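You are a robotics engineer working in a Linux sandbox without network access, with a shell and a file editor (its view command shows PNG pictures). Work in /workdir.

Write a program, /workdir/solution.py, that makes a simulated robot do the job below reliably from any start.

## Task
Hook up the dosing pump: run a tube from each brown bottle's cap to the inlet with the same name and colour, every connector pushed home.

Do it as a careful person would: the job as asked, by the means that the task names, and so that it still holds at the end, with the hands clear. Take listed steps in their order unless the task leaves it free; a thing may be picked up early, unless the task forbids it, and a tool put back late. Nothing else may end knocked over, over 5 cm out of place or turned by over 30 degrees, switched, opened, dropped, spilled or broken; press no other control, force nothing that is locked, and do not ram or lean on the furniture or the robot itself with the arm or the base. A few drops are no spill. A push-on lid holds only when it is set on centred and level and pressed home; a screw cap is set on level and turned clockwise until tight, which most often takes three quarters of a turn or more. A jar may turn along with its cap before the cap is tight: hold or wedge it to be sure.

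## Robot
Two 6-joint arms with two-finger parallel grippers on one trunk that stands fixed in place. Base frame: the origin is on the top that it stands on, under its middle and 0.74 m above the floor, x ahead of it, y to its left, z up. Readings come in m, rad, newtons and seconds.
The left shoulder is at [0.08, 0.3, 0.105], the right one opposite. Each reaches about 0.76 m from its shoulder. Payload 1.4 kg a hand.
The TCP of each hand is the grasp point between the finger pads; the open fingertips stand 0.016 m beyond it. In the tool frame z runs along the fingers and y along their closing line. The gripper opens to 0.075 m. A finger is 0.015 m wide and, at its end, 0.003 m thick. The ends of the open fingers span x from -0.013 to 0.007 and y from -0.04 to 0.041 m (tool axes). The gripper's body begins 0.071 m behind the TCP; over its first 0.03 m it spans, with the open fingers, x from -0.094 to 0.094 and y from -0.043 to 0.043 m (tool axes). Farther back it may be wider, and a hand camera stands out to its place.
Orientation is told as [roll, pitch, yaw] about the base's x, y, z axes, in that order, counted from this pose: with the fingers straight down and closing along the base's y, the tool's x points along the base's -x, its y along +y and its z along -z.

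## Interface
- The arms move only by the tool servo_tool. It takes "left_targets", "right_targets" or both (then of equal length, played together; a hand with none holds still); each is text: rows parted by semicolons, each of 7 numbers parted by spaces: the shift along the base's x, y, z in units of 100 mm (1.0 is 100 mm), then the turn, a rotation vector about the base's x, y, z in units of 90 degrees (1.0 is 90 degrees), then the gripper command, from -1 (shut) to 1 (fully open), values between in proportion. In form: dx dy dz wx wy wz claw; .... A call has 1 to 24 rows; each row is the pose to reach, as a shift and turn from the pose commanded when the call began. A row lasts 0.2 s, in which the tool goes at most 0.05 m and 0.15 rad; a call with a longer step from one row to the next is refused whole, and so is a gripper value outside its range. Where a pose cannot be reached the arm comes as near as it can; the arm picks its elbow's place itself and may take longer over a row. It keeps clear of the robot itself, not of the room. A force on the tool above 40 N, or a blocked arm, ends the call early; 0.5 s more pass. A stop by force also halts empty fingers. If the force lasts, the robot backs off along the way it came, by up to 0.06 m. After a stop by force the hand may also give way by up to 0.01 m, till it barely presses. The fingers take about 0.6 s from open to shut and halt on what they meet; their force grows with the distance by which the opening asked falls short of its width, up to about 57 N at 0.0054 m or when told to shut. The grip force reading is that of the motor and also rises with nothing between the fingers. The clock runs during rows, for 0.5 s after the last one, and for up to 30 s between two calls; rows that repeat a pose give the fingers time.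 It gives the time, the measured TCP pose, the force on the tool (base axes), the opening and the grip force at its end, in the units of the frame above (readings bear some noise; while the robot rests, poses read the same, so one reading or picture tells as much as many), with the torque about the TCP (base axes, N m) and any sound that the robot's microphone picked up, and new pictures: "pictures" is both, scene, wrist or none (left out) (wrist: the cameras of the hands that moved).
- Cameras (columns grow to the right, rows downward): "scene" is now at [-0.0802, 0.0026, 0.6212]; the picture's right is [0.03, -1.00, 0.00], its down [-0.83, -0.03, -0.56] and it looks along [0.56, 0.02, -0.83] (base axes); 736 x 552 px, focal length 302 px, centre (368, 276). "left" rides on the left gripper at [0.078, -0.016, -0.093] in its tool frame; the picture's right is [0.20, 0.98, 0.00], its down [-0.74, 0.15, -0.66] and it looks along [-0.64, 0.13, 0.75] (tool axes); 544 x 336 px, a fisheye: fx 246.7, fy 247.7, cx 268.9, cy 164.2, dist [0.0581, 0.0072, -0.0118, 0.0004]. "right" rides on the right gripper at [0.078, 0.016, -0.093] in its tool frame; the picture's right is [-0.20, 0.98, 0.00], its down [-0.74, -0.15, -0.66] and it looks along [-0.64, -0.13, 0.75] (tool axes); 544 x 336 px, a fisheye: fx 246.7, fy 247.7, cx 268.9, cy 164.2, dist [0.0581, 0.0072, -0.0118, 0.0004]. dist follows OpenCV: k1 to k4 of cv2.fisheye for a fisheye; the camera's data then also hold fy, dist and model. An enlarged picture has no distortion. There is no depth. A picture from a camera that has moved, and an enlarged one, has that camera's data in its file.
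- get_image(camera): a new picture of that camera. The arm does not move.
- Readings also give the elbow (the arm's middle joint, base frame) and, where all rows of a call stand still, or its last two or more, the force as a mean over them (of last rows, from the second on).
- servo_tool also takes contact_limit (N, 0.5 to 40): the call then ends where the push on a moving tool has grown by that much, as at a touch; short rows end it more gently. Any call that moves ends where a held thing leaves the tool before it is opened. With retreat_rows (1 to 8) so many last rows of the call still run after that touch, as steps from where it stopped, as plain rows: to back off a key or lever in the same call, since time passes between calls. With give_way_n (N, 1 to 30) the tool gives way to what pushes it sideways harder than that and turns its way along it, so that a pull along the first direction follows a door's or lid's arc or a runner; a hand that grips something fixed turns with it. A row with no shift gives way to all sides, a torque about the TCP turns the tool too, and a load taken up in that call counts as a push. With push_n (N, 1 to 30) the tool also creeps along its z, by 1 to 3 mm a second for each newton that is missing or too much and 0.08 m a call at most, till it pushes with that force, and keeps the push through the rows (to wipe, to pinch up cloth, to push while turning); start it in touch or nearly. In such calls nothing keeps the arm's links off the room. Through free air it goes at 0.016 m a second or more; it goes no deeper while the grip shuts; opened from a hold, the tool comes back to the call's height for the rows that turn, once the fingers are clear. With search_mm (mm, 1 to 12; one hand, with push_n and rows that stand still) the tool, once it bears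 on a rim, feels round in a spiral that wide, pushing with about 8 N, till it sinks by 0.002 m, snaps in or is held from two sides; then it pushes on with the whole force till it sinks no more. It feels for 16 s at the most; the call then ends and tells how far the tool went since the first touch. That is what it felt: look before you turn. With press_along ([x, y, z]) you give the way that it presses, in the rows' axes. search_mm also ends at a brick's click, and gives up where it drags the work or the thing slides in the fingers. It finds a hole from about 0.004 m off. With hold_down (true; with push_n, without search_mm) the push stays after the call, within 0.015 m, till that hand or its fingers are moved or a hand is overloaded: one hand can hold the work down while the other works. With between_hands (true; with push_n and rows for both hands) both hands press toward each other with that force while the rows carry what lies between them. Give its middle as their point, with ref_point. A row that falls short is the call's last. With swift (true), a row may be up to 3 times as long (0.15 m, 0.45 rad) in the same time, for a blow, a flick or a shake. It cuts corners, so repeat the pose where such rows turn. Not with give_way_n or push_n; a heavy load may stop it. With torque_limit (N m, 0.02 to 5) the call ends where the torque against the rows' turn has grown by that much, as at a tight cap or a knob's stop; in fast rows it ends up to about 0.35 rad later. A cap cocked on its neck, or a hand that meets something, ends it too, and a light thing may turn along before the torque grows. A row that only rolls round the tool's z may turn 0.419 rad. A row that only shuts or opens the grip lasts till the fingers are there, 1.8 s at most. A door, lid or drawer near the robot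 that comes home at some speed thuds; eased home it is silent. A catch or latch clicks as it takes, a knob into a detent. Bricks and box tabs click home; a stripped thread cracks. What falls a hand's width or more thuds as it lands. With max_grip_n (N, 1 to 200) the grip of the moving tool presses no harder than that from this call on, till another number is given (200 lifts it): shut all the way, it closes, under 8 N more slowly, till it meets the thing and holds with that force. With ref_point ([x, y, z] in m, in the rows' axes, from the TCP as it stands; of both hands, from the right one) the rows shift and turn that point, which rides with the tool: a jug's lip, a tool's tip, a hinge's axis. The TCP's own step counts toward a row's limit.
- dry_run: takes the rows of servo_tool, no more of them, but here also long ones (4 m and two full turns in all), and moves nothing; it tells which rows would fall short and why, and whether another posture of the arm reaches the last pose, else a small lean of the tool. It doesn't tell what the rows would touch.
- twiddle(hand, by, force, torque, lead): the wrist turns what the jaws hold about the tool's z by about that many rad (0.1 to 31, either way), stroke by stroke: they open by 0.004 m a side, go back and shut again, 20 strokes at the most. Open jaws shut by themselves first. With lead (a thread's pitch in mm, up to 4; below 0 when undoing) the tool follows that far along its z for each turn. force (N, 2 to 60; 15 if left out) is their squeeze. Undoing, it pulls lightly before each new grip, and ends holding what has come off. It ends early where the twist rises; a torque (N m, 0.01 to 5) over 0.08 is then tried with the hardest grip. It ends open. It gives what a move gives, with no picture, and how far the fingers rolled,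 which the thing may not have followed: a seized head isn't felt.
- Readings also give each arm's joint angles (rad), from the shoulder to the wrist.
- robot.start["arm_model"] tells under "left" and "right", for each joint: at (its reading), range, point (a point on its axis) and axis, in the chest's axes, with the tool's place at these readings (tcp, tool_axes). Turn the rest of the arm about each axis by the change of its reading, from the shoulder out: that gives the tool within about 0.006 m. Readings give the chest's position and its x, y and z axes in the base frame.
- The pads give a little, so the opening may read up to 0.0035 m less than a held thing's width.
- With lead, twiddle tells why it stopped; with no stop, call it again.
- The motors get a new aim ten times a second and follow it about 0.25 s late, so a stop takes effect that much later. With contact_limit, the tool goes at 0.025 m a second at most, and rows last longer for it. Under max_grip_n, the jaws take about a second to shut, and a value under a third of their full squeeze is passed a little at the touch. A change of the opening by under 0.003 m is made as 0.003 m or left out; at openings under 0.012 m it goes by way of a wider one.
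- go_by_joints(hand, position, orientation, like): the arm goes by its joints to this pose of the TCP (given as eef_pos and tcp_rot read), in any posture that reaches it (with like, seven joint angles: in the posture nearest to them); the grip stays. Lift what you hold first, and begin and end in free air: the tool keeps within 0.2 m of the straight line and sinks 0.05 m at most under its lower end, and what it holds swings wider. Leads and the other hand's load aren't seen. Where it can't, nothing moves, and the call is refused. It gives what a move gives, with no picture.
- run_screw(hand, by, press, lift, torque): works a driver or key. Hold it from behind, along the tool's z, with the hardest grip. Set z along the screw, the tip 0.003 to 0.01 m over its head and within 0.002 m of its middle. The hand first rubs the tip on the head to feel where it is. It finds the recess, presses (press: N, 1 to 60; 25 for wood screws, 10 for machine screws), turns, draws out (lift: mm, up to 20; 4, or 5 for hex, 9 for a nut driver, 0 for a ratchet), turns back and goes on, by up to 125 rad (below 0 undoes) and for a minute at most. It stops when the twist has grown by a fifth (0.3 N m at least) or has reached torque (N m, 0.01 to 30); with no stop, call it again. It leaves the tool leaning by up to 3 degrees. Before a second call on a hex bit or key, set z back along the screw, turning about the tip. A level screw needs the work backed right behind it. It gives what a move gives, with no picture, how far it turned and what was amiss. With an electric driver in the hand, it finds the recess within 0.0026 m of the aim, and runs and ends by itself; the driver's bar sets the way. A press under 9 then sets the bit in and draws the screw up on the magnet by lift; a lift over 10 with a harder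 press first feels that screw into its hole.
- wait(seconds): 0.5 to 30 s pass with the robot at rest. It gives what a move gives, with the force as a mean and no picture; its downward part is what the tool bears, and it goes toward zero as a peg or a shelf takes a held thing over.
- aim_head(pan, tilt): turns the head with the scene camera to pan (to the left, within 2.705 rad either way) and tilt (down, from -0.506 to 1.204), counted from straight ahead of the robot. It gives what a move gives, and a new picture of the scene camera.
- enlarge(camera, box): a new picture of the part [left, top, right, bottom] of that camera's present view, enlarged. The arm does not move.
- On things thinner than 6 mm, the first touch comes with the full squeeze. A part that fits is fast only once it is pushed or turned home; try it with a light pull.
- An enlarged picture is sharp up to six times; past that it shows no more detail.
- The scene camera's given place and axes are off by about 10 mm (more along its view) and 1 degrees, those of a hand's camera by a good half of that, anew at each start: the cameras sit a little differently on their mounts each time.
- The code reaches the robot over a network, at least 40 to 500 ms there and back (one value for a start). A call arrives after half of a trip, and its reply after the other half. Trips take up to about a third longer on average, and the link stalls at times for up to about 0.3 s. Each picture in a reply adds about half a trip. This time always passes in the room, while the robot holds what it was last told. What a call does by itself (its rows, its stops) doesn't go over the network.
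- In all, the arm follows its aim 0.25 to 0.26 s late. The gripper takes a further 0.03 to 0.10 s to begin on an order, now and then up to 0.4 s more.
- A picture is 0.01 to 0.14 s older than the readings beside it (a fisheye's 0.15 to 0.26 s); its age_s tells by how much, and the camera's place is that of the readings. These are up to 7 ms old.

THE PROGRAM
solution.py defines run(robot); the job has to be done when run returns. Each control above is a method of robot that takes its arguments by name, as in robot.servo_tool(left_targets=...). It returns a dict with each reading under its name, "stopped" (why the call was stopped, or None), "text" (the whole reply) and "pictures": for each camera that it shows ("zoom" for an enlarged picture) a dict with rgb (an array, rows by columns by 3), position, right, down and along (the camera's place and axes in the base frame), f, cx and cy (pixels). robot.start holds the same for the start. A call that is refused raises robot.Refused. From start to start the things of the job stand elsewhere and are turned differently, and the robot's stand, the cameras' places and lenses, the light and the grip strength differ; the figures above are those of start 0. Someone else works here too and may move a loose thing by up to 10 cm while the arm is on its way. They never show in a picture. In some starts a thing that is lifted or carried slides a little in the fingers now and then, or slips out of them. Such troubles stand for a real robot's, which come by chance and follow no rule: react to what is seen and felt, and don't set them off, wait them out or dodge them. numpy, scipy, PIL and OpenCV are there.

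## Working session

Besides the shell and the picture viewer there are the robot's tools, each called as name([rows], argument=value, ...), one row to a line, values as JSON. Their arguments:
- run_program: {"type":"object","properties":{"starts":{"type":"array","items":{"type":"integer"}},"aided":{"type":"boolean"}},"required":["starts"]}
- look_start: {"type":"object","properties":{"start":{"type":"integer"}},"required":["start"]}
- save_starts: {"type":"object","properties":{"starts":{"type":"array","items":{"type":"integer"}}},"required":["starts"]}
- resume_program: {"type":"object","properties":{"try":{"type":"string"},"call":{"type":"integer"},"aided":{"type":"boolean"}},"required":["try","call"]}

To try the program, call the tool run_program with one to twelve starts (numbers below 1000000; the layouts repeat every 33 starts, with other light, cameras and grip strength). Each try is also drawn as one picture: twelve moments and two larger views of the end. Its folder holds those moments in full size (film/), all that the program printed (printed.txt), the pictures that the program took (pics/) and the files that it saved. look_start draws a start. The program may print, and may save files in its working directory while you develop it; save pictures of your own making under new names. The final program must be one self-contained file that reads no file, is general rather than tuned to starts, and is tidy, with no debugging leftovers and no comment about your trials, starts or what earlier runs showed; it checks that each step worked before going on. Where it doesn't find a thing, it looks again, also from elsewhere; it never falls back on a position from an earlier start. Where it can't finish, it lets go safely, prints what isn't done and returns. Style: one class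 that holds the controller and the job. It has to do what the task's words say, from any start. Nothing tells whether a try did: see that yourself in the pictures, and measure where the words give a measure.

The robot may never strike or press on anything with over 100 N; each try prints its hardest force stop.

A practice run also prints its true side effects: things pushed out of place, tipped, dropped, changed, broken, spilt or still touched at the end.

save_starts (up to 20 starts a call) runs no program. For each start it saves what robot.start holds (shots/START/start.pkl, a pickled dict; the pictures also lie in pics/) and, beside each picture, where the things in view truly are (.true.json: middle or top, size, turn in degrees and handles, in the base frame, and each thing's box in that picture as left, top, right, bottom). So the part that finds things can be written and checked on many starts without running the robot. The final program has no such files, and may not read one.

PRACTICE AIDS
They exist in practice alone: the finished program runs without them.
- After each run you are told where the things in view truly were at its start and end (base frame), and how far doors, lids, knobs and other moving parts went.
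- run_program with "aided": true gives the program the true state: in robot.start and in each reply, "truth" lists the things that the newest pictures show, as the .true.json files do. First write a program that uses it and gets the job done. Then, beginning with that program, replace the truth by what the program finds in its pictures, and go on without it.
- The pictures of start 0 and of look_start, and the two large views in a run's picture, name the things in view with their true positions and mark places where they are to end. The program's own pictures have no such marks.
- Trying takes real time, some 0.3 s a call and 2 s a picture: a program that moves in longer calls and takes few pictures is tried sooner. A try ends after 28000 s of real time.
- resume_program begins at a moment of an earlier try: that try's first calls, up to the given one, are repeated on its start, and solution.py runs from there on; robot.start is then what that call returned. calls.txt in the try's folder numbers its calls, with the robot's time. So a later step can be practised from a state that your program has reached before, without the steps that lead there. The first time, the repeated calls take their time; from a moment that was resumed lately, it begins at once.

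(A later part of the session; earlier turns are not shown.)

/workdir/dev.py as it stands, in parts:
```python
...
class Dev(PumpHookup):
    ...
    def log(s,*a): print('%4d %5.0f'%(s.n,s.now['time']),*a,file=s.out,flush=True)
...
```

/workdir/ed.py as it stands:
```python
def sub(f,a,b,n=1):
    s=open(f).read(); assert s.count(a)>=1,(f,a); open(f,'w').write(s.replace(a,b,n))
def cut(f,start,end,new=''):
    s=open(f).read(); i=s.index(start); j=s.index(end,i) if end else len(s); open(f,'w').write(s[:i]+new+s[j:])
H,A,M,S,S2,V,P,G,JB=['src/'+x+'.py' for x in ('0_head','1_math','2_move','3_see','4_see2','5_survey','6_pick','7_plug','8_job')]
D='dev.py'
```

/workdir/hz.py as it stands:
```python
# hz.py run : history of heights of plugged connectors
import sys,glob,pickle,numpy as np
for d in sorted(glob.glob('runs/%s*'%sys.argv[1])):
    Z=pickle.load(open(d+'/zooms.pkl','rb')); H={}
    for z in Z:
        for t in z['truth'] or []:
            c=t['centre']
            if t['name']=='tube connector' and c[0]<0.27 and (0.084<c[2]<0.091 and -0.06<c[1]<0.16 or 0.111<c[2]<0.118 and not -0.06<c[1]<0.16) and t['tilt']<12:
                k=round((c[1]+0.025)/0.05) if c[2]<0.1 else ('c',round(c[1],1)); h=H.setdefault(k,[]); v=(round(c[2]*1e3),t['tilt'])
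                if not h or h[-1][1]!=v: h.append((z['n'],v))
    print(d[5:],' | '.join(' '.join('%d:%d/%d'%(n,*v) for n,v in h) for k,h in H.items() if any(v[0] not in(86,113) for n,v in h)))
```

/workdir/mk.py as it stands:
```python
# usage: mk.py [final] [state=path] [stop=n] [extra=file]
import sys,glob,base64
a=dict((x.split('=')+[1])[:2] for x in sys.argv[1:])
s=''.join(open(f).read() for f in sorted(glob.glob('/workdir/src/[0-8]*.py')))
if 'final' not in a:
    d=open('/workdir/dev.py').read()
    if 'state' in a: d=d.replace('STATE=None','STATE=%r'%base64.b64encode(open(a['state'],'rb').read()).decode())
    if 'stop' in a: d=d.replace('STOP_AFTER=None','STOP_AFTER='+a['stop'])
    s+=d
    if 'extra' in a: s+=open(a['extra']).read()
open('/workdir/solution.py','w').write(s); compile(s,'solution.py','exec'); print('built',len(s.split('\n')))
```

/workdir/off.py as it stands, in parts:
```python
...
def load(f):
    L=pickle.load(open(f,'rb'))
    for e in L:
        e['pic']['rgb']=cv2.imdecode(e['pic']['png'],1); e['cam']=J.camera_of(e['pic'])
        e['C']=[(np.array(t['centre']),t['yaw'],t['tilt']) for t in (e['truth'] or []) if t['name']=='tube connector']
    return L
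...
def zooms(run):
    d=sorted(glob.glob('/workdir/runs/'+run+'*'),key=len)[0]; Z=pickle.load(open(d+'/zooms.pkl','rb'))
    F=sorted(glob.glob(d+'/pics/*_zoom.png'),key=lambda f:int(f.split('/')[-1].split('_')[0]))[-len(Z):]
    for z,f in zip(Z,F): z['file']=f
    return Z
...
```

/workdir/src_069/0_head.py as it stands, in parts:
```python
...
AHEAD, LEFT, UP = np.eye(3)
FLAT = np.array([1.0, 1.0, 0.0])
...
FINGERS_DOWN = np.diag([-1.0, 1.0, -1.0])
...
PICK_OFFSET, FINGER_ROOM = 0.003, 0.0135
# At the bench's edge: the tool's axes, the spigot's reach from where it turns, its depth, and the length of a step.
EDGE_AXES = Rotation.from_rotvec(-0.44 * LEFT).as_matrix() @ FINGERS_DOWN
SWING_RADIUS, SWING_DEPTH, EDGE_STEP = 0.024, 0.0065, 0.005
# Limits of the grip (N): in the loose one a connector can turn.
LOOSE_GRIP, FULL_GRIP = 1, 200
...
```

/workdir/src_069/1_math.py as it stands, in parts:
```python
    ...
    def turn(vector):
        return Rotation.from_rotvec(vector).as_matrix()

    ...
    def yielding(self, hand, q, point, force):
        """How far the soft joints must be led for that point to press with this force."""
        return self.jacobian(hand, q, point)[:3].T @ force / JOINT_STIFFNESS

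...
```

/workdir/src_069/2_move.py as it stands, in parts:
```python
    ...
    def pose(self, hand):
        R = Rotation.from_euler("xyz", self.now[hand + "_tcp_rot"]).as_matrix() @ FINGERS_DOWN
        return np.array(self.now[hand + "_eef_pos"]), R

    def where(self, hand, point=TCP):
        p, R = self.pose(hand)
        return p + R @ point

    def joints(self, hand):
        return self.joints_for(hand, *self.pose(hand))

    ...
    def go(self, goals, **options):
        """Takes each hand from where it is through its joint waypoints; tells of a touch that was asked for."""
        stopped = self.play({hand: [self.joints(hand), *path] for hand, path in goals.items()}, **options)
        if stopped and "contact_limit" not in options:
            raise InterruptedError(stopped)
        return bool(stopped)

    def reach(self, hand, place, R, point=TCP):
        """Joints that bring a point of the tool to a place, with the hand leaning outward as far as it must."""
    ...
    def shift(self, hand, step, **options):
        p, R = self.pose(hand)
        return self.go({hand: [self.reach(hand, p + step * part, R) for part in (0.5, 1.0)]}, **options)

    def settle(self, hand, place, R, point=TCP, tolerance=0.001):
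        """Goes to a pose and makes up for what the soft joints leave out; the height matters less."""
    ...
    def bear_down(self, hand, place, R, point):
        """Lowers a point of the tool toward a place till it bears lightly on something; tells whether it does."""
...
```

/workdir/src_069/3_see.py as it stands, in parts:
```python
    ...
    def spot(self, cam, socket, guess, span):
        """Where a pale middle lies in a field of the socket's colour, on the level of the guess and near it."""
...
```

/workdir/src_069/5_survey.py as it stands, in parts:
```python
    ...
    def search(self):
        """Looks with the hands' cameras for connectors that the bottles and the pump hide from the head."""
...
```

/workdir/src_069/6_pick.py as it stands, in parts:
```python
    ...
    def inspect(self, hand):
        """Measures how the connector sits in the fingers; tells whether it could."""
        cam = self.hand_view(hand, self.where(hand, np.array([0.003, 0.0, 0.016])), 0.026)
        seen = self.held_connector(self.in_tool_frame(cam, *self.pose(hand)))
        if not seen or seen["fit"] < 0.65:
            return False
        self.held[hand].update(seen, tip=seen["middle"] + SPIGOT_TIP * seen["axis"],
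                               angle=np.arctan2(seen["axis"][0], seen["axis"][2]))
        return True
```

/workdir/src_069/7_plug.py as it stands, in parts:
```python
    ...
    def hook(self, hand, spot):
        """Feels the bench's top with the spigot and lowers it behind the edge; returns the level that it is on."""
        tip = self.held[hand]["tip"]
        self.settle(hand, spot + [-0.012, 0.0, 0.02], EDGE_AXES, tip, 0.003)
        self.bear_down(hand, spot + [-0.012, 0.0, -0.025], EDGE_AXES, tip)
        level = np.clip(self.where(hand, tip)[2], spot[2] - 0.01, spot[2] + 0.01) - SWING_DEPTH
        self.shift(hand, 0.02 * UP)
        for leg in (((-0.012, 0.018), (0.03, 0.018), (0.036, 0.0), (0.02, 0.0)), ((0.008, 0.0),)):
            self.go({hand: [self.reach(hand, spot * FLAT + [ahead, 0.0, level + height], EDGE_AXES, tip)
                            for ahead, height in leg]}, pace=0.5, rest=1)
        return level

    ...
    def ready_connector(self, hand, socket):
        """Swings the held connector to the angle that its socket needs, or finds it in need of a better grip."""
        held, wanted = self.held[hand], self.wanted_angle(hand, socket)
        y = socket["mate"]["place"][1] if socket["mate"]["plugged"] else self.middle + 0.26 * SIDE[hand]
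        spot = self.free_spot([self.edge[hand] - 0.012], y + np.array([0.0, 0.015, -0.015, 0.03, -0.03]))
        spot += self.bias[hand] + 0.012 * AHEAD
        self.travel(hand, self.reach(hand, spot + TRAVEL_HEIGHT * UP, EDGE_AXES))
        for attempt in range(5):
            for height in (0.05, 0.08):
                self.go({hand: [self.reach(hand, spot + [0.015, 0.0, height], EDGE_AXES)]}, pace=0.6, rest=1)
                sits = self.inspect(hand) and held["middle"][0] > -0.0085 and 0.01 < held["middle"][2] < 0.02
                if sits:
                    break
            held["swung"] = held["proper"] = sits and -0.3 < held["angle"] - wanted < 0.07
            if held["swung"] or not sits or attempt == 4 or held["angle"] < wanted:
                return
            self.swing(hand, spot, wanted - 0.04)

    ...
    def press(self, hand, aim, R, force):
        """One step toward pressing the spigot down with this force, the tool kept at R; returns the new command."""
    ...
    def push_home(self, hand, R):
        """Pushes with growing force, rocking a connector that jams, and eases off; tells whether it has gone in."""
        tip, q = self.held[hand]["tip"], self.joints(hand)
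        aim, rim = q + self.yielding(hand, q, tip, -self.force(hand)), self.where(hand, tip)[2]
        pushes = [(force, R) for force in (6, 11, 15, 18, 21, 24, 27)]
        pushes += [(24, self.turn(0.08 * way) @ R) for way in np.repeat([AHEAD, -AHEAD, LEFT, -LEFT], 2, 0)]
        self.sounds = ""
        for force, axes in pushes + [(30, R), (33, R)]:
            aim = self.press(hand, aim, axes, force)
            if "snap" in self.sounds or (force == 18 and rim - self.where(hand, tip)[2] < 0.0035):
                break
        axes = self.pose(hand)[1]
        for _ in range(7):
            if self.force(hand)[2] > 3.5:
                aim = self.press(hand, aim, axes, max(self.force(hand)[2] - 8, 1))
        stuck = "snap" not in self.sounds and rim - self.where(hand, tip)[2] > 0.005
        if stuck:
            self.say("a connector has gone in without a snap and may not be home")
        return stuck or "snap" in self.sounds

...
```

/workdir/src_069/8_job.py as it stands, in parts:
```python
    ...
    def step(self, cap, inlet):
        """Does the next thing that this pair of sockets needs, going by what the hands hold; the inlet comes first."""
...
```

```bash
cd /workdir && python3 - <<'E'
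from ed import *
cut(G,'''        tip = self.held[hand]["tip"]
        self.settle(hand, spot + [-0.012''','''            self.go({hand: [self.reach(hand, spot * FLAT + [ahead''','''        tip = self.held[hand]["tip"]
        self.settle(hand, spot + [-EDGE_INSET, 0.0, 0.02], EDGE_AXES, tip, 0.003)
        felt = self.bear_down(hand, spot + [-EDGE_INSET, 0.0, -0.025], EDGE_AXES, tip)
        level = spot[2] + felt * np.clip(self.where(hand, tip)[2] - spot[2], -0.012, 0.014) - SWING_DEPTH
        self.shift(hand, 0.02 * UP)
        for leg in (((-EDGE_INSET, 0.018), (0.03, 0.018), (0.036, 0.0), (0.02, 0.0)), ((0.008, 0.0),)):
''')
sub(G,'[self.edge[hand] - 0.012]','[self.edge[hand] - EDGE_INSET]')
sub(G,'self.bias[hand] + 0.012 * AHEAD','self.bias[hand] + EDGE_INSET * AHEAD')
cut(H,"# At the bench's edge","# Limits of the grip","""# At the bench's edge: the tool's axes, how far inside the top is felt for, and the length of a step.
EDGE_AXES = Rotation.from_rotvec(-0.44 * LEFT).as_matrix() @ FINGERS_DOWN
EDGE_INSET, EDGE_STEP = 0.018, 0.005
# How far the spigot's tip is from where the connector turns in the fingers, and how far below the edge it goes.
SWING_RADIUS, SWING_DEPTH = 0.024, 0.0065
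""")
sub(P,'np.array([0.003, 0.0, 0.016])), 0.026)','np.array([0.006, 0.0, 0.016])), 0.028)')
cut(G,'''        tip, q = self.held[hand]["tip"], self.joints(hand)
        aim, rim''','''        axes = self.pose(hand)[1]
''','''        tip, q = self.held[hand]["tip"], self.joints(hand)
        aim, rim = q + self.yielding(hand, q, tip, -self.force(hand)), self.where(hand, tip)
        pushes = [(force, R) for force in (6, 11, 15, 18, 21, 24, 27)]
        pushes += [(24, self.turn(0.08 * way) @ R) for way in np.repeat([AHEAD, -AHEAD, LEFT, -LEFT], 2, 0)]
        self.sounds = ""
        for force, axes in pushes + [(30, R), (33, R)]:
            aim = self.press(hand, aim, axes, force)
            moved = self.where(hand, tip) - rim
            if "snap" in self.sounds:
                aim = self.press(hand, aim, axes, min(force + 5, 28))
                break
            if (force == 6 and np.linalg.norm(moved[:2]) > 0.005) or (force == 18 and moved[2] > -0.0035):
                break
''')
sub(G,'stuck = "snap" not in self.sounds and rim - self.where(hand, tip)[2] > 0.005','stuck = "snap" not in self.sounds and (rim - self.where(hand, tip))[2] > 0.005')
E
python3 mk.py; python3 - <<'E'
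import re,glob,numpy as np
a=[]
for f in glob.glob('/workdir/runs/06[239]_*/log.txt'):
    L=open(f).read().splitlines()
    for i,l in enumerate(L):
        m=re.search(r'press 6 tip \((\S+) (\S+) (\S+)\)',l)
        if m and 'on hole' in ' '.join(L[i-3:i]) and 'press' not in L[i-1]:
            j=next(k for k in range(i,len(L)) if 'insert' in L[k] or 'set_on' in L[k] or k==len(L)-1)
            a.append((np.hypot(float(m[1]),float(m[2])),'snap' in ' '.join(L[i:j])))
a=np.array(a); print(np.sort(a[a[:,1]==1,0])[-12:].round(1),np.sort(a[a[:,1]==0,0]).round(1))
E
```

```text
built 1532
[2.5 2.5 2.5 2.7 2.7 2.8 2.9 3.  3.  3.1 3.9 4. ] [ 0.1  0.4  0.4  0.6  0.9  1.   1.3  1.3  1.4  1.4  1.6  1.7  2.   2.
  2.1  2.3  2.4  2.6  2.9  3.5  3.6  3.9  5.7  6.7 23.1]
```

run_program(starts=[80,81,82,83,84,85,86,87,88,89,92,75], aided=true)

```text
start 80: the program ran to its end; ended at 1409 s after 835 calls; force stops 0; side effects: none; picture: runs/071_start80/film.png
truly, at the start (base frame, m): feed tube middle [0.38, -0.023, 0.003]; tube connector middle [0.39, -0.269, 0.006], turned 2.0 degrees; tube connector middle [0.371, 0.224, 0.006], turned -178.0 degrees; feed tube middle [0.274, 0.007, 0.004]; tube connector middle [0.366, -0.218, 0.006], turned 32.0 degrees; tube connector middle [0.235, 0.249, 0.006], turned 179.0 degrees; feed tube middle [0.292, 0.009, 0.004]; tube connector middle [0.273, -0.232, 0.006], turned -17.0 degrees; tube connector middle [0.309, 0.251, 0.006], turned 164.0 degrees; feed tube middle [0.303, 0.084, 0.003]; tube connector middle [0.242, -0.155, 0.006], turned -10.0 degrees; tube connector middle [0.355, 0.326, 0.006], turned 169.0 degrees; catch bottle middle [0.3, -0.383, 0.046], turned 90.0 degrees; catch bottle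 middle [0.3, -0.467, 0.046], turned 90.0 degrees; marine feed bottle middle [0.175, 0.295, 0.055], turned 90.0 degrees; violet feed bottle middle [0.175, 0.215, 0.055], turned 90.0 degrees
truly, at the end (base frame, m): feed tube middle [0.229, -0.052, 0.184]; tube connector middle [0.175, -0.195, 0.113], turned -39.0 degrees; tube connector middle [0.162, 0.072, 0.086], turned -67.0 degrees; feed tube middle [0.249, 0.219, 0.173]; tube connector middle [0.164, 0.121, 0.086], turned -60.0 degrees; tube connector middle [0.176, 0.295, 0.113], turned -67.0 degrees; feed tube middle [0.251, -0.071, 0.119]; tube connector middle [0.175, -0.115, 0.113], turned -79.0 degrees; tube connector middle [0.159, -0.028, 0.087], turned -54.0 degrees; feed tube middle [0.242, 0.093, 0.165]; tube connector middle [0.16, 0.021, 0.086], turned -79.0 degrees; tube connector middle [0.176, 0.215, 0.113], turned -87.0 degrees; scent card middle [0.275, 0.525, 0.033], turned 90.0 degrees; catch bottle middle [0.3, -0.467, 0.046], turned 90.0 degrees; yellow divider middle [0.305, 0.525, 0.03], turned 90.0 degrees; yellow divider middle [0.335, 0.525, 0.03], turned 90.0 degrees
all tubes are hooked up

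start 81: the program ran to its end; ended at 1470 s after 934 calls; force stops 0; side effects: none; picture: runs/071_start81/film.png
truly, at the start (base frame, m): feed tube middle [0.403, 0.024, 0.003]; tube connector middle [0.408, -0.223, 0.006], turned 1.0 degrees; tube connector middle [0.399, 0.271, 0.006], turned -179.0 degrees; feed tube middle [0.356, 0.063, 0.003]; tube connector middle [0.354, -0.184, 0.006], turned 0.0 degrees; tube connector middle [0.358, 0.31, 0.006], turned 180.0 degrees; feed tube middle [0.314, 0.05, 0.003]; tube connector middle [0.304, -0.195, 0.006], turned -7.0 degrees; tube connector middle [0.309, 0.296, 0.006], turned 180.0 degrees; feed tube middle [0.279, -0.051, 0.004]; tube connector middle [0.228, -0.292, 0.006], turned -11.0 degrees; tube connector middle [0.354, 0.182, 0.009], turned 154.0 degrees; catch bottle middle [0.3, -0.383, 0.046], turned 90.0 degrees; catch bottle middle [0.3, -0.467, 0.046], turned 90.0 degrees; marine feed bottle middle [0.175, 0.295, 0.055], turned 90.0 degrees; black divider middle [0.395, 0.525, 0.03], turned 90.0 degrees
truly, at the end (base frame, m): feed tube middle [0.238, 0.214, 0.181]; tube connector middle [0.152, 0.123, 0.086], turned -41.0 degrees; tube connector middle [0.176, 0.295, 0.113], turned -70.0 degrees; feed tube middle [0.226, -0.047, 0.18]; tube connector middle [0.176, -0.195, 0.113], turned -40.0 degrees; tube connector middle [0.156, 0.073, 0.086], turned -50.0 degrees; feed tube middle [0.176, 0.054, 0.172]; tube connector middle [0.158, 0.023, 0.086], turned -79.0 degrees; tube connector middle [0.175, 0.215, 0.113], turned -69.0 degrees; feed tube middle [0.256, -0.065, 0.132]; tube connector middle [0.175, -0.116, 0.113], turned -69.0 degrees; tube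 connector middle [0.161, -0.026, 0.086], turned -58.0 degrees; scent card middle [0.275, 0.525, 0.033], turned 90.0 degrees; yellow divider middle [0.305, 0.525, 0.03], turned 90.0 degrees; catch bottle middle [0.3, -0.467, 0.046], turned 90.0 degrees; yellow divider middle [0.335, 0.525, 0.03], turned 90.0 degrees
all tubes are hooked up

start 82: the program ran to its end; ended at 1308 s after 801 calls; force stops 0; side effects: none; picture: runs/071_start82/film.png
truly, at the start (base frame, m): feed tube middle [0.401, -0.004, 0.003]; tube connector middle [0.392, -0.251, 0.006], turned -2.0 degrees; tube connector middle [0.412, 0.242, 0.006], turned 178.0 degrees; feed tube middle [0.339, -0.017, 0.003]; tube connector middle [0.335, -0.264, 0.006], turned -1.0 degrees; tube connector middle [0.344, 0.23, 0.006], turned 179.0 degrees; feed tube middle [0.304, 0.086, 0.003]; tube connector middle [0.305, -0.161, 0.006], turned 0.0 degrees; tube connector middle [0.301, 0.333, 0.006], turned -180.0 degrees; feed tube middle [0.263, -0.02, 0.003]; tube connector middle [0.257, -0.267, 0.006], turned -1.0 degrees; tube connector middle [0.268, 0.227, 0.006], turned 179.0 degrees; catch bottle middle [0.3, -0.383, 0.046], turned 90.0 degrees; catch bottle middle [0.3, -0.467, 0.046], turned 90.0 degrees; marine feed bottle middle [0.175, 0.295, 0.055], turned 90.0 degrees; black divider middle [0.395, 0.525, 0.03], turned 90.0 degrees
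truly, at the end (base frame, m): feed tube middle [0.267, 0.225, 0.156]; tube connector middle [0.192, 0.125, 0.087], turned -69.0 degrees; tube connector middle [0.176, 0.295, 0.113], turned -69.0 degrees; feed tube middle [0.243, -0.046, 0.179]; tube connector middle [0.176, -0.195, 0.113], turned -49.0 degrees; tube connector middle [0.191, 0.076, 0.086], turned -40.0 degrees; feed tube middle [0.264, 0.103, 0.146]; tube connector middle [0.191, 0.026, 0.086], turned -89.0 degrees; tube connector middle [0.176, 0.215, 0.113], turned -89.0 degrees; feed tube middle [0.268, -0.088, 0.128]; tube connector middle [0.175, -0.115, 0.113], turned -80.0 degrees; tube connector middle [0.19, -0.024, 0.086], turned -68.0 degrees; scent card middle [0.275, 0.525, 0.033], turned 90.0 degrees; yellow divider middle [0.305, 0.525, 0.03], turned 90.0 degrees; yellow divider middle [0.335, 0.525, 0.03], turned 90.0 degrees; black divider middle [0.365, 0.525, 0.03], turned 90.0 degrees
all tubes are hooked up

start 83: the program ran to its end; ended at 1151 s after 803 calls; force stops 0; side effects: none; picture: runs/071_start83/film.png
truly, at the start (base frame, m): feed tube middle [0.403, -0.021, 0.003]; tube connector middle [0.384, -0.267, 0.006], turned -4.0 degrees; tube connector middle [0.422, 0.226, 0.006], turned 176.0 degrees; feed tube middle [0.372, 0.055, 0.003]; tube connector middle [0.343, -0.19, 0.006], turned -8.0 degrees; tube connector middle [0.402, 0.301, 0.006], turned 173.0 degrees; feed tube middle [0.288, 0.132, 0.004]; tube connector middle [0.362, -0.1, 0.006], turned 18.0 degrees; tube connector middle [0.275, 0.368, 0.006], turned 164.0 degrees; feed tube middle [0.31, 0.068, 0.003]; tube connector middle [0.239, -0.168, 0.006], turned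 -17.0 degrees; tube connector middle [0.352, 0.311, 0.006], turned 177.0 degrees; catch bottle middle [0.3, -0.383, 0.046], turned 90.0 degrees; catch bottle middle [0.3, -0.467, 0.046], turned 90.0 degrees; marine feed bottle middle [0.175, 0.295, 0.055], turned 90.0 degrees; black divider middle [0.395, 0.525, 0.03], turned 90.0 degrees
truly, at the end (base frame, m): feed tube middle [0.26, 0.225, 0.153]; tube connector middle [0.175, 0.124, 0.086], turned -58.0 degrees; tube connector middle [0.176, 0.295, 0.113], turned -71.0 degrees; feed tube middle [0.248, -0.048, 0.12]; tube connector middle [0.176, -0.195, 0.113], turned -40.0 degrees; tube connector middle [0.175, 0.075, 0.086], turned -72.0 degrees; feed tube middle [0.253, 0.097, 0.12]; tube connector middle [0.175, 0.025, 0.087], turned -76.0 degrees; tube connector middle [0.175, 0.215, 0.113], turned -91.0 degrees; feed tube middle [0.257, -0.081, 0.107]; tube connector middle [0.175, -0.115, 0.113], turned -79.0 degrees; tube connector middle [0.175, -0.025, 0.086], turned -69.0 degrees; scent card middle [0.275, 0.525, 0.033], turned 90.0 degrees; yellow divider middle [0.305, 0.525, 0.03], turned 90.0 degrees; yellow divider middle [0.335, 0.525, 0.03], turned 90.0 degrees; black divider middle [0.365, 0.525, 0.03], turned 90.0 degrees
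all tubes are hooked up

start 84: the program ran to its end; ended at 1438 s after 1065 calls; force stops 0; side effects: none; picture: runs/071_start84/film.png
truly, at the start (base frame, m): feed tube middle [0.404, 0.072, 0.003]; tube connector middle [0.418, -0.175, 0.006], turned 3.0 degrees; tube connector middle [0.391, 0.319, 0.006], turned -178.0 degrees; feed tube middle [0.377, -0.021, 0.003]; tube connector middle [0.334, -0.263, 0.006], turned -8.0 degrees; tube connector middle [0.466, 0.206, -0.004], turned 151.0 degrees; feed tube middle [0.28, 0.095, 0.003]; tube connector middle [0.273, -0.151, 0.006], turned -5.0 degrees; tube connector middle [0.279, 0.342, 0.006], turned 177.0 degrees; feed tube middle [0.261, -0.039, 0.003]; tube connector middle [0.251, -0.282, 0.006], turned -14.0 degrees; tube connector middle [0.26, 0.205, 0.006], turned 173.0 degrees; catch bottle middle [0.3, -0.383, 0.046], turned 90.0 degrees; catch bottle middle [0.3, -0.467, 0.046], turned 90.0 degrees; marine feed bottle middle [0.175, 0.295, 0.055], turned 90.0 degrees; thumb nut middle [0.185, -0.385, 0.033], turned 90.0 degrees
truly, at the end (base frame, m): feed tube middle [0.25, 0.218, 0.177]; tube connector middle [0.169, 0.126, 0.086], turned -60.0 degrees; tube connector middle [0.175, 0.295, 0.113], turned -56.0 degrees; feed tube middle [0.243, -0.047, 0.165]; tube connector middle [0.176, -0.195, 0.113], turned -50.0 degrees; tube connector middle [0.172, 0.076, 0.086], turned -47.0 degrees; feed tube middle [0.251, 0.101, 0.167]; tube connector middle [0.175, 0.026, 0.086], turned -80.0 degrees; tube connector middle [0.176, 0.215, 0.113], turned -86.0 degrees; feed tube middle [0.242, -0.087, 0.141]; tube connector middle [0.175, -0.115, 0.113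], turned -81.0 degrees; tube connector middle [0.178, -0.024, 0.086], turned -56.0 degrees; scent card middle [0.275, 0.525, 0.033], turned 90.0 degrees; catch bottle middle [0.3, -0.467, 0.046], turned 90.0 degrees; yellow divider middle [0.305, 0.525, 0.03], turned 90.0 degrees; yellow divider middle [0.335, 0.525, 0.03], turned 90.0 degrees
all tubes are hooked up

start 85: the program ran to its end; ended at 1290 s after 849 calls; force stops 0; side effects: none; picture: runs/071_start85/film.png
truly, at the start (base frame, m): feed tube middle [0.441, -0.03, 0.003]; tube connector middle [0.463, -0.276, 0.006], turned 5.0 degrees; tube connector middle [0.42, 0.216, 0.006], turned -175.0 degrees; feed tube middle [0.352, -0.061, 0.003]; tube connector middle [0.326, -0.307, 0.006], turned -6.0 degrees; tube connector middle [0.379, 0.184, 0.006], turned 174.0 degrees; feed tube middle [0.392, 0.097, 0.003]; tube connector middle [0.362, -0.148, 0.006], turned -7.0 degrees; tube connector middle [0.421, 0.343, 0.006], turned 173.0 degrees; feed tube middle [0.297, 0.007, 0.003]; tube connector middle [0.287, -0.24, 0.006], turned -2.0 degrees; tube connector middle [0.305, 0.254, 0.006], turned 178.0 degrees; catch bottle middle [0.35, -0.383, 0.046], turned 90.0 degrees; marine feed bottle middle [0.225, 0.295, 0.055], turned 90.0 degrees; catch bottle middle [0.35, -0.467, 0.046], turned 90.0 degrees; violet feed bottle middle [0.225, 0.215, 0.055], turned 90.0 degrees
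truly, at the end (base frame, m): feed tube middle [0.283, -0.042, 0.171]; tube connector middle [0.226, -0.195, 0.113], turned -27.0 degrees; tube connector middle [0.215, 0.076, 0.086], turned -39.0 degrees; feed tube middle [0.305, -0.053, 0.12]; tube connector middle [0.225, -0.115, 0.113], turned -88.0 degrees; tube connector middle [0.223, -0.024, 0.086], turned -48.0 degrees; feed tube middle [0.301, 0.116, 0.114]; tube connector middle [0.219, 0.026, 0.086], turned -76.0 degrees; tube connector middle [0.225, 0.215, 0.113], turned -69.0 degrees; feed tube middle [0.29, 0.194, 0.183]; tube connector middle [0.21, 0.126, 0.086], turned -58.0 degrees; tube connector middle [0.226, 0.295, 0.113], turned -69.0 degrees; square post middle [0.188, -0.445, 0.091], turned 90.0 degrees; scent card middle [0.325, 0.525, 0.033], turned 90.0 degrees; catch bottle middle [0.35, -0.467, 0.046], turned 90.0 degrees; filter stand base middle [0.25, -0.65, 0.012], turned 90.0 degrees
all tubes are hooked up

start 86: the program ran to its end; ended at 1175 s after 829 calls; force stops 0; side effects: none; picture: runs/071_start86/film.png
truly, at the start (base frame, m): feed tube middle [0.361, -0.026, 0.003]; tube connector middle [0.398, -0.27, 0.006], turned 8.0 degrees; tube connector middle [0.326, 0.219, 0.006], turned -172.0 degrees; feed tube middle [0.247, -0.012, 0.003]; tube connector middle [0.278, -0.256, 0.006], turned 8.0 degrees; tube connector middle [0.235, 0.235, 0.006], turned -179.0 degrees; feed tube middle [0.311, 0.048, 0.003]; tube connector middle [0.318, -0.199, 0.006], turned 2.0 degrees; tube connector middle [0.302, 0.295, 0.006], turned -178.0 degrees; feed tube middle [0.263, 0.091, 0.003]; tube connector middle [0.289, -0.154, 0.006],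 turned 9.0 degrees; tube connector middle [0.252, 0.338, 0.006], turned -179.0 degrees; catch bottle middle [0.3, -0.383, 0.046], turned 90.0 degrees; catch bottle middle [0.3, -0.467, 0.046], turned 90.0 degrees; marine feed bottle middle [0.175, 0.295, 0.055], turned 90.0 degrees; black divider middle [0.395, 0.525, 0.03], turned 90.0 degrees
truly, at the end (base frame, m): feed tube middle [0.262, 0.219, 0.152]; tube connector middle [0.177, 0.124, 0.087], turned -56.0 degrees; tube connector middle [0.176, 0.295, 0.113], turned -72.0 degrees; feed tube middle [0.257, 0.131, 0.117]; tube connector middle [0.178, 0.024, 0.086], turned -77.0 degrees; tube connector middle [0.175, 0.215, 0.114], turned -72.0 degrees; feed tube middle [0.253, -0.061, 0.147]; tube connector middle [0.176, -0.195, 0.113], turned -37.0 degrees; tube connector middle [0.178, 0.075, 0.086], turned -52.0 degrees; feed tube middle [0.254, -0.087, 0.103]; tube connector middle [0.175, -0.115, 0.113], turned -67.0 degrees; tube connector middle [0.178, -0.025, 0.086], turned -62.0 degrees; scent card middle [0.275, 0.525, 0.033], turned 90.0 degrees; yellow divider middle [0.305, 0.525, 0.03], turned 90.0 degrees; yellow divider middle [0.335, 0.525, 0.03], turned 90.0 degrees; black divider middle [0.365, 0.525, 0.03], turned 90.0 degrees
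all tubes are hooked up

start 87: the program ran to its end; ended at 1217 s after 795 calls; force stops 0; side effects: none; picture: runs/071_start87/film.png
truly, at the start (base frame, m): feed tube middle [0.364, -0.046, 0.004]; tube connector middle [0.312, -0.284, 0.006], turned -5.0 degrees; tube connector middle [0.4, 0.193, 0.006], turned -175.0 degrees; feed tube middle [0.344, 0.049, 0.003]; tube connector middle [0.381, -0.191, 0.006], turned 20.0 degrees; tube connector middle [0.344, 0.294, 0.006], turned -179.0 degrees; feed tube middle [0.304, 0.027, 0.003]; tube connector middle [0.297, -0.219, 0.006], turned -4.0 degrees; tube connector middle [0.305, 0.274, 0.006], turned 180.0 degrees; feed tube middle [0.279, -0.03, 0.003]; tube connector middle [0.274, -0.277, 0.006], turned -1.0 degrees; tube connector middle [0.283, 0.217, 0.006], turned 179.0 degrees; catch bottle middle [0.3, -0.383, 0.046], turned 90.0 degrees; catch bottle middle [0.3, -0.467, 0.046], turned 90.0 degrees; marine feed bottle middle [0.175, 0.295, 0.055], turned 90.0 degrees; violet feed bottle middle [0.175, 0.215, 0.055], turned 90.0 degrees
truly, at the end (base frame, m): feed tube middle [0.231, -0.047, 0.19]; tube connector middle [0.176, -0.195, 0.113], turned -50.0 degrees; tube connector middle [0.179, 0.076, 0.086], turned -68.0 degrees; feed tube middle [0.253, 0.213, 0.179]; tube connector middle [0.179, 0.126, 0.086], turned -70.0 degrees; tube connector middle [0.176, 0.295, 0.113], turned -67.0 degrees; feed tube middle [0.253, 0.111, 0.175]; tube connector middle [0.178, 0.026, 0.086], turned -80.0 degrees; tube connector middle [0.176, 0.215, 0.113], turned -87.0 degrees; feed tube middle [0.253, -0.076, 0.112]; tube connector middle [0.175, -0.115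, 0.113], turned -81.0 degrees; tube connector middle [0.178, -0.024, 0.086], turned -47.0 degrees; scent card middle [0.275, 0.525, 0.033], turned 90.0 degrees; yellow divider middle [0.305, 0.525, 0.03], turned 90.0 degrees; yellow divider middle [0.335, 0.525, 0.03], turned 90.0 degrees; catch bottle middle [0.3, -0.467, 0.046], turned 90.0 degrees
all tubes are hooked up

start 88: the program ran to its end; ended at 1121 s after 809 calls; force stops 0; side effects: none; picture: runs/071_start88/film.png
truly, at the start (base frame, m): feed tube middle [0.413, 0.008, 0.003]; tube connector middle [0.416, -0.239, 0.006], turned 1.0 degrees; tube connector middle [0.411, 0.255, 0.006], turned -179.0 degrees; feed tube middle [0.383, 0.092, 0.003]; tube connector middle [0.403, -0.154, 0.006], turned 5.0 degrees; tube connector middle [0.364, 0.338, 0.006], turned -175.0 degrees; feed tube middle [0.331, 0.031, 0.003]; tube connector middle [0.344, -0.216, 0.006], turned 3.0 degrees; tube connector middle [0.317, 0.278, 0.006], turned -177.0 degrees; feed tube middle [0.267, -0.021, 0.003]; tube connector middle [0.264, -0.268, 0.006], turned -1.0 degrees; tube connector middle [0.269, 0.226, 0.006], turned 179.0 degrees; catch bottle middle [0.3, -0.383, 0.046], turned 90.0 degrees; catch bottle middle [0.3, -0.467, 0.046], turned 90.0 degrees; marine feed bottle middle [0.175, 0.295, 0.055], turned 90.0 degrees; violet feed bottle middle [0.175, 0.215, 0.055], turned 90.0 degrees
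truly, at the end (base frame, m): feed tube middle [0.245, 0.209, 0.171]; tube connector middle [0.156, 0.127, 0.086], turned -61.0 degrees; tube connector middle [0.176, 0.295, 0.113], turned -65.0 degrees; feed tube middle [0.231, -0.049, 0.172]; tube connector middle [0.176, -0.195, 0.113], turned -42.0 degrees; tube connector middle [0.152, 0.078, 0.086], turned -65.0 degrees; feed tube middle [0.237, 0.093, 0.165]; tube connector middle [0.148, 0.028, 0.086], turned -82.0 degrees; tube connector middle [0.176, 0.215, 0.113], turned -84.0 degrees; feed tube middle [0.247, -0.059, 0.142]; tube connector middle [0.176, -0.115, 0.113], turned -72.0 degrees; tube connector middle [0.144, -0.022, 0.086], turned -64.0 degrees; scent card middle [0.275, 0.525, 0.033], turned 90.0 degrees; yellow divider middle [0.305, 0.525, 0.03], turned 90.0 degrees; yellow divider middle [0.335, 0.525, 0.03], turned 90.0 degrees; black divider middle [0.365, 0.525, 0.03], turned 90.0 degrees
all tubes are hooked up

start 89: the program ran to its end; ended at 1248 s after 808 calls; force stops 0; side effects: none; picture: runs/071_start89/film.png
truly, at the start (base frame, m): feed tube middle [0.263, -0.021, 0.003]; tube connector middle [0.296, -0.266, 0.006], turned 6.0 degrees; tube connector middle [0.224, 0.223, 0.006], turned -175.0 degrees; feed tube middle [0.369, -0.038, 0.003]; tube connector middle [0.418, -0.28, 0.006], turned 11.0 degrees; tube connector middle [0.307, 0.2, 0.006], turned -161.0 degrees; feed tube middle [0.327, 0.065, 0.003]; tube connector middle [0.311, -0.181, 0.006], turned -4.0 degrees; tube connector middle [0.342, 0.312, 0.006], turned 177.0 degrees; feed tube middle [0.258, 0.086, 0.004]; tube connector middle [0.256, -0.161, 0.006],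 turned 0.0 degrees; tube connector middle [0.262, 0.333, 0.006], turned -178.0 degrees; catch bottle middle [0.3, -0.383, 0.046], turned 90.0 degrees; catch bottle middle [0.3, -0.467, 0.046], turned 90.0 degrees; marine feed bottle middle [0.175, 0.295, 0.055], turned 90.0 degrees; violet feed bottle middle [0.175, 0.215, 0.055], turned 90.0 degrees
truly, at the end (base frame, m): feed tube middle [0.242, 0.113, 0.124]; tube connector middle [0.143, 0.021, 0.086], turned -79.0 degrees; tube connector middle [0.175, 0.215, 0.113], turned -99.0 degrees; feed tube middle [0.242, 0.207, 0.155]; tube connector middle [0.139, 0.12, 0.087], turned -57.0 degrees; tube connector middle [0.176, 0.295, 0.113], turned -68.0 degrees; feed tube middle [0.233, -0.053, 0.15]; tube connector middle [0.176, -0.195, 0.113], turned -38.0 degrees; tube connector middle [0.141, 0.071, 0.086], turned -48.0 degrees; feed tube middle [0.246, -0.076, 0.126]; tube connector middle [0.175, -0.115, 0.113], turned -68.0 degrees; tube connector middle [0.144, -0.029, 0.086], turned -58.0 degrees; scent card middle [0.275, 0.525, 0.033], turned 90.0 degrees; yellow divider middle [0.305, 0.525, 0.03], turned 90.0 degrees; yellow divider middle [0.335, 0.525, 0.03], turned 90.0 degrees; black divider middle [0.365, 0.525, 0.03], turned 90.0 degrees
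all tubes are hooked up

start 92: the program ran to its end; ended at 1127 s after 841 calls; force stops 1, the hardest at 40 N; side effects: none; picture: runs/071_start92/film.png
truly, at the start (base frame, m): feed tube middle [0.367, -0.023, 0.003]; tube connector middle [0.326, -0.266, 0.006], turned -10.0 degrees; tube connector middle [0.41, 0.221, 0.006], turned 170.0 degrees; feed tube middle [0.249, -0.022, 0.003]; tube connector middle [0.266, -0.268, 0.006], turned 5.0 degrees; tube connector middle [0.232, 0.225, 0.006], turned -176.0 degrees; feed tube middle [0.331, 0.093, 0.003]; tube connector middle [0.3, -0.152, 0.006], turned -2.0 degrees; tube connector middle [0.368, 0.337, 0.006], turned 171.0 degrees; feed tube middle [0.268, 0.038, 0.003]; tube connector middle [0.302, -0.207, 0.006], turned 17.0 degrees; tube connector middle [0.258, 0.284, 0.006], turned -179.0 degrees; catch bottle middle [0.3, -0.383, 0.046], turned 90.0 degrees; catch bottle middle [0.3, -0.467, 0.046], turned 90.0 degrees; marine feed bottle middle [0.175, 0.295, 0.055], turned 90.0 degrees; violet feed bottle middle [0.175, 0.215, 0.055], turned 90.0 degrees
truly, at the end (base frame, m): feed tube middle [0.276, 0.232, 0.155]; tube connector middle [0.216, 0.114, 0.086], turned -63.0 degrees; tube connector middle [0.176, 0.295, 0.113], turned -66.0 degrees; feed tube middle [0.262, -0.054, 0.11]; tube connector middle [0.175, -0.115, 0.113], turned -83.0 degrees; tube connector middle [0.19, -0.034, 0.086], turned -56.0 degrees; feed tube middle [0.267, -0.069, 0.12]; tube connector middle [0.175, -0.195, 0.113], turned -63.0 degrees; tube connector middle [0.207, 0.064, 0.086], turned -37.0 degrees; feed tube middle [0.265, 0.102, 0.123]; tube connector middle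 [0.199, 0.015, 0.086], turned -92.0 degrees; tube connector middle [0.175, 0.215, 0.113], turned -85.0 degrees; scent card middle [0.275, 0.525, 0.033], turned 90.0 degrees; yellow divider middle [0.305, 0.525, 0.03], turned 90.0 degrees; yellow divider middle [0.335, 0.525, 0.03], turned 90.0 degrees; catch bottle middle [0.3, -0.467, 0.046], turned 90.0 degrees
all tubes are hooked up

start 75: the program ran to its end; ended at 1312 s after 809 calls; force stops 0; side effects: none; picture: runs/071_start75/film.png
truly, at the start (base frame, m): feed tube middle [0.383, 0.066, 0.003]; tube connector middle [0.385, -0.181, 0.006], turned 0.0 degrees; tube connector middle [0.381, 0.313, 0.006], turned -180.0 degrees; feed tube middle [0.36, -0.019, 0.003]; tube connector middle [0.36, -0.266, 0.006], turned 0.0 degrees; tube connector middle [0.362, 0.228, 0.006], turned 180.0 degrees; feed tube middle [0.293, -0.059, 0.003]; tube connector middle [0.29, -0.305, 0.006], turned -1.0 degrees; tube connector middle [0.295, 0.189, 0.006], turned 179.0 degrees; feed tube middle [0.248, 0.086, 0.003]; tube connector middle [0.231, -0.161, 0.006], turned -4.0 degrees; tube connector middle [0.264, 0.332, 0.006], turned 176.0 degrees; catch bottle middle [0.3, -0.383, 0.046], turned 90.0 degrees; catch bottle middle [0.3, -0.467, 0.046], turned 90.0 degrees; marine feed bottle middle [0.175, 0.295, 0.055], turned 90.0 degrees; thumb nut middle [0.185, -0.385, 0.033], turned 90.0 degrees
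truly, at the end (base frame, m): feed tube middle [0.264, 0.221, 0.159]; tube connector middle [0.185, 0.125, 0.086], turned -61.0 degrees; tube connector middle [0.176, 0.295, 0.113], turned -66.0 degrees; feed tube middle [0.242, -0.042, 0.169]; tube connector middle [0.176, -0.195, 0.113], turned -51.0 degrees; tube connector middle [0.181, 0.076, 0.086], turned -37.0 degrees; feed tube middle [0.261, 0.115, 0.129]; tube connector middle [0.177, 0.026, 0.086], turned -81.0 degrees; tube connector middle [0.176, 0.215, 0.113], turned -76.0 degrees; feed tube middle [0.26, -0.09, 0.137]; tube connector middle [0.175, -0.115, 0.113], turned -71.0 degrees; tube connector middle [0.173, -0.024, 0.086], turned -65.0 degrees; scent card middle [0.275, 0.525, 0.033], turned 90.0 degrees; catch bottle middle [0.3, -0.467, 0.046], turned 90.0 degrees; yellow divider middle [0.305, 0.525, 0.03], turned 90.0 degrees; yellow divider middle [0.335, 0.525, 0.03], turned 90.0 degrees
all tubes are hooked up
```

```bash
cd /workdir && cp -r src src_071 && python3 hz.py 071 | cut -c1-260 | head -40; python3 sm.py 071 1300 | sed -e 's/ inlet/ i/g; s/ cap/ c/g; s/left/L/g; s/right/R/g; s/ push OK//g; s/ [0-9]*° S[lr] [0-9]*°//g' | cut -c1-600 | grep -v '^$'; python3 - <<'E'
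import pickle,glob,collections
for r in ('069','071'):
    C=collections.Counter()
    for d in glob.glob('runs/%s*'%r):
        Z=pickle.load(open(d+'/zooms.pkl','rb')); z=[z for z in Z if z['truth']][-1]
        for t in z['truth']:
            if t['name']=='tube connector': C[(round(t['centre'][2]*1e3),*[round(x*1e3) for x in t['foot_top_z']],t['tilt'])]+=1
    print(r,sorted(C.items()))
E
```

```text
071_start75 
071_start80 234:87/2 300:87/1
071_start81 
071_start82 763:87/4 775:87/3
071_start83 378:87/4 384:87/3 436:87/2 590:87/1
071_start84 
071_start85 407:86/4 418:86/3 440:87/3 468:86/3 496:86/2
071_start86 450:113/4 477:114/1 | 793:87/4 813:87/3
071_start87 
071_start88 
071_start89 766:87/4 788:87/3
071_start92 
071_start75 t=1310 Pl lay lay Pr [l i az180 14°]215 [r c az180 12°]255 Pr lay Pl [r i az170 20°]398 [l c az170 13°]434 Pr lay Pl [l i az210 22°]570 [r c az200 13°]608 Pl lay Pr [r i az190 24°]764 [l c az180 6° F@784]801 "all tubes are hooked up"@809
071_start80 t=1407 Pr lay Pl [l i az190 16°]225 [r c az170 15° F@243]266 Pl lay Pr [r i az170 19°]414 [l c az160 12° F@432]454 Pl lay Pr [l i az180 12°]586 [r c az210 11°]625 "search ['(226.0 254.0)', '(359.1 -221.2)']"@651 Pr lay Pl [r i az190 18°]792 [l c az180 1° F@813]827 "all tubes are hooked up"@835
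071_start81 t=1469 Pr lay Pl [l i az190 22°]194 [r c az180 7° F@212]236 Pl lay Pr [r i az170 23°]376 [l c az180 14°]414 Pl lay Pr [l i az200 17° push]587 [r c az210 17°]638 Pl lay Pr [r i az190 27° push push FAIL]@800 [r i az210 27° push short@841x3]878 [l c az180 4° F@897]926 "all tubes are hooked up"@934
071_start82 t=1306 Pr lay lay Pl [l i az180 15°]214 [r c az170 18°]246 Pl lay Pr [r i az160 20°]382 [l c az160 11° F@400]417 Pr lay Pl [l i az210 18°]563 [r c az200 15° F@581]614 Pr lay Pl [r i az180 25°]754 [l c az180 4° F@774]793 "all tubes are hooked up"@801
071_start83 t=1150 BLIND@39 Pr lay Pl [l i az180 15° F@175]194 [r c az170 17°]233 Pl lay Pr [r i az170 26°]369 [l c az160 10° F@386]403 Pr lay Pl INSPECT?@458 INSPECT?@460 PUTl@460 lay Pl [l i az180 16°]581 [r c az210 10° F@599]617 Pr lay Pl [r i az190 27°]760 [l c az180 5° F@777]795 "all tubes are hooked up"@803
071_start84 t=1437 Pr lay Pl [l i az190 25°]213 [r c az170 18°]251 Pl lay Pr [r i az170 25°]403 [l c az160 14°]444 Pr lay Pl [l i az200 21°]588 [r c az200 13° F@606]626 Pl lay Pr [r i az190 30° push push FAIL]@842 [r i az210 30° push push short@931x6 FAIL]@944 [r i az190 30°]1019 [l c az190 9°]1057 "all tubes are hooked up"@1065
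071_start85 t=1289 Pr lay lay lay lay Pl [l i az200 INSPECT?@184 INSPECT?@186 22°]219 [r c az160 21°]253 Pr lay Pl [r i az170 26°]398 [l c az180 16°]434 Pl lay Pr [l i az210 19° F@554 push]616 [r c az220 21°]648 "search ['(326.8 262.5)', '(314.2 -239.2)']"@674 Pl lay Pr [r i az190 26°]807 [l c az180 14° F@825]841 "all tubes are hooked up"@849
071_start86 t=1174 Pl lay lay Pr [l i az190 21° F@181]199 [r c az180 14°]234 Pr lay lay Pl [r i az170 22°]379 [l c az180 1° F@402x2]444 Pl lay lay lay lay Pr [l i az200 17° F@583]606 [r c az210 3° F@626]642 Pl lay Pr 64° Sl -0° [r i az190 20°]784 [l c az180 -0° F@804]821 "all tubes are hooked up"@829
071_start87 t=1215 Pr lay Pl [l i az200 18°]204 [r c az170 16°]247 Pr lay Pl [r i az170 24°]391 [l c az160 11°]427 Pr lay Pl [l i az180 14°]563 [r c az200 15° F@581]600 Pl lay Pr [r i az180 26°]750 [l c az180 4° F@770]787 "all tubes are hooked up"@795
071_start88 t=1120 Pr lay lay Pl [l i az180 16°]203 [r c az180 9°]243 Pl lay lay Pr [r i az170 18°]396 [l c az160 4° F@415]437 Pl lay Pr [l i az180 12°]578 [r c az210 13°]612 Pl lay Pr [r i az190 18°]757 [l c az180 4° F@780]801 "all tubes are hooked up"@809
071_start89 t=1246 Pl lay lay Pr [l i az190 21°]206 [r c az180 12°]244 Pr lay lay Pl [r i az170 23°]383 [l c az150 9° F@400]427 Pl lay Pr [l i az200 22°]571 [r c az210 9°]606 Pl lay Pr [r i az190 25°]757 [l c az180 3° F@777]800 "all tubes are hooked up"@808
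071_start92 t=1126 Pr F@87 lay lay Pl "pump moved (29.8 -12.4) (-1.1 -11.0) [([0.21, 0.039, 0.039], 80.0)]"@173 [l i az190 25°]207 [r c az170 21°]240 Pl lay Pr [r i az160 22°]385 [l c az160 7° F@404]425 Pr lay Pl [l i az210 23° push]609 [r c az190 18°]651 Pr lay Pl [r i az190 21° push STOP(the force on the t)@794 OK]797 [l c az180 6° F@818]833 "all tubes are hooked up"@841
069 [((86, 68, 104, 1), 30), ((86, 68, 104, 2), 8), ((86, 68, 105, 1), 2), ((86, 68, 105, 2), 5), ((87, 68, 105, 1), 3), ((113, 95, 131, 1), 1), ((113, 95, 131, 2), 2), ((113, 95, 132, 1), 1), ((113, 95, 132, 2), 20), ((113, 95, 132, 3), 23), ((113, 95, 132, 4), 1)]
071 [((86, 68, 104, 1), 29), ((86, 68, 104, 2), 5), ((86, 68, 105, 1), 2), ((86, 68, 105, 2), 6), ((86, 68, 105, 3), 1), ((87, 68, 105, 1), 1), ((87, 68, 105, 3), 3), ((87, 69, 105, 1), 1), ((113, 95, 131, 1), 6), ((113, 95, 132, 1), 1), ((113, 95, 132, 2), 25), ((113, 95, 132, 3), 15), ((114, 95, 132, 1), 1)]
```

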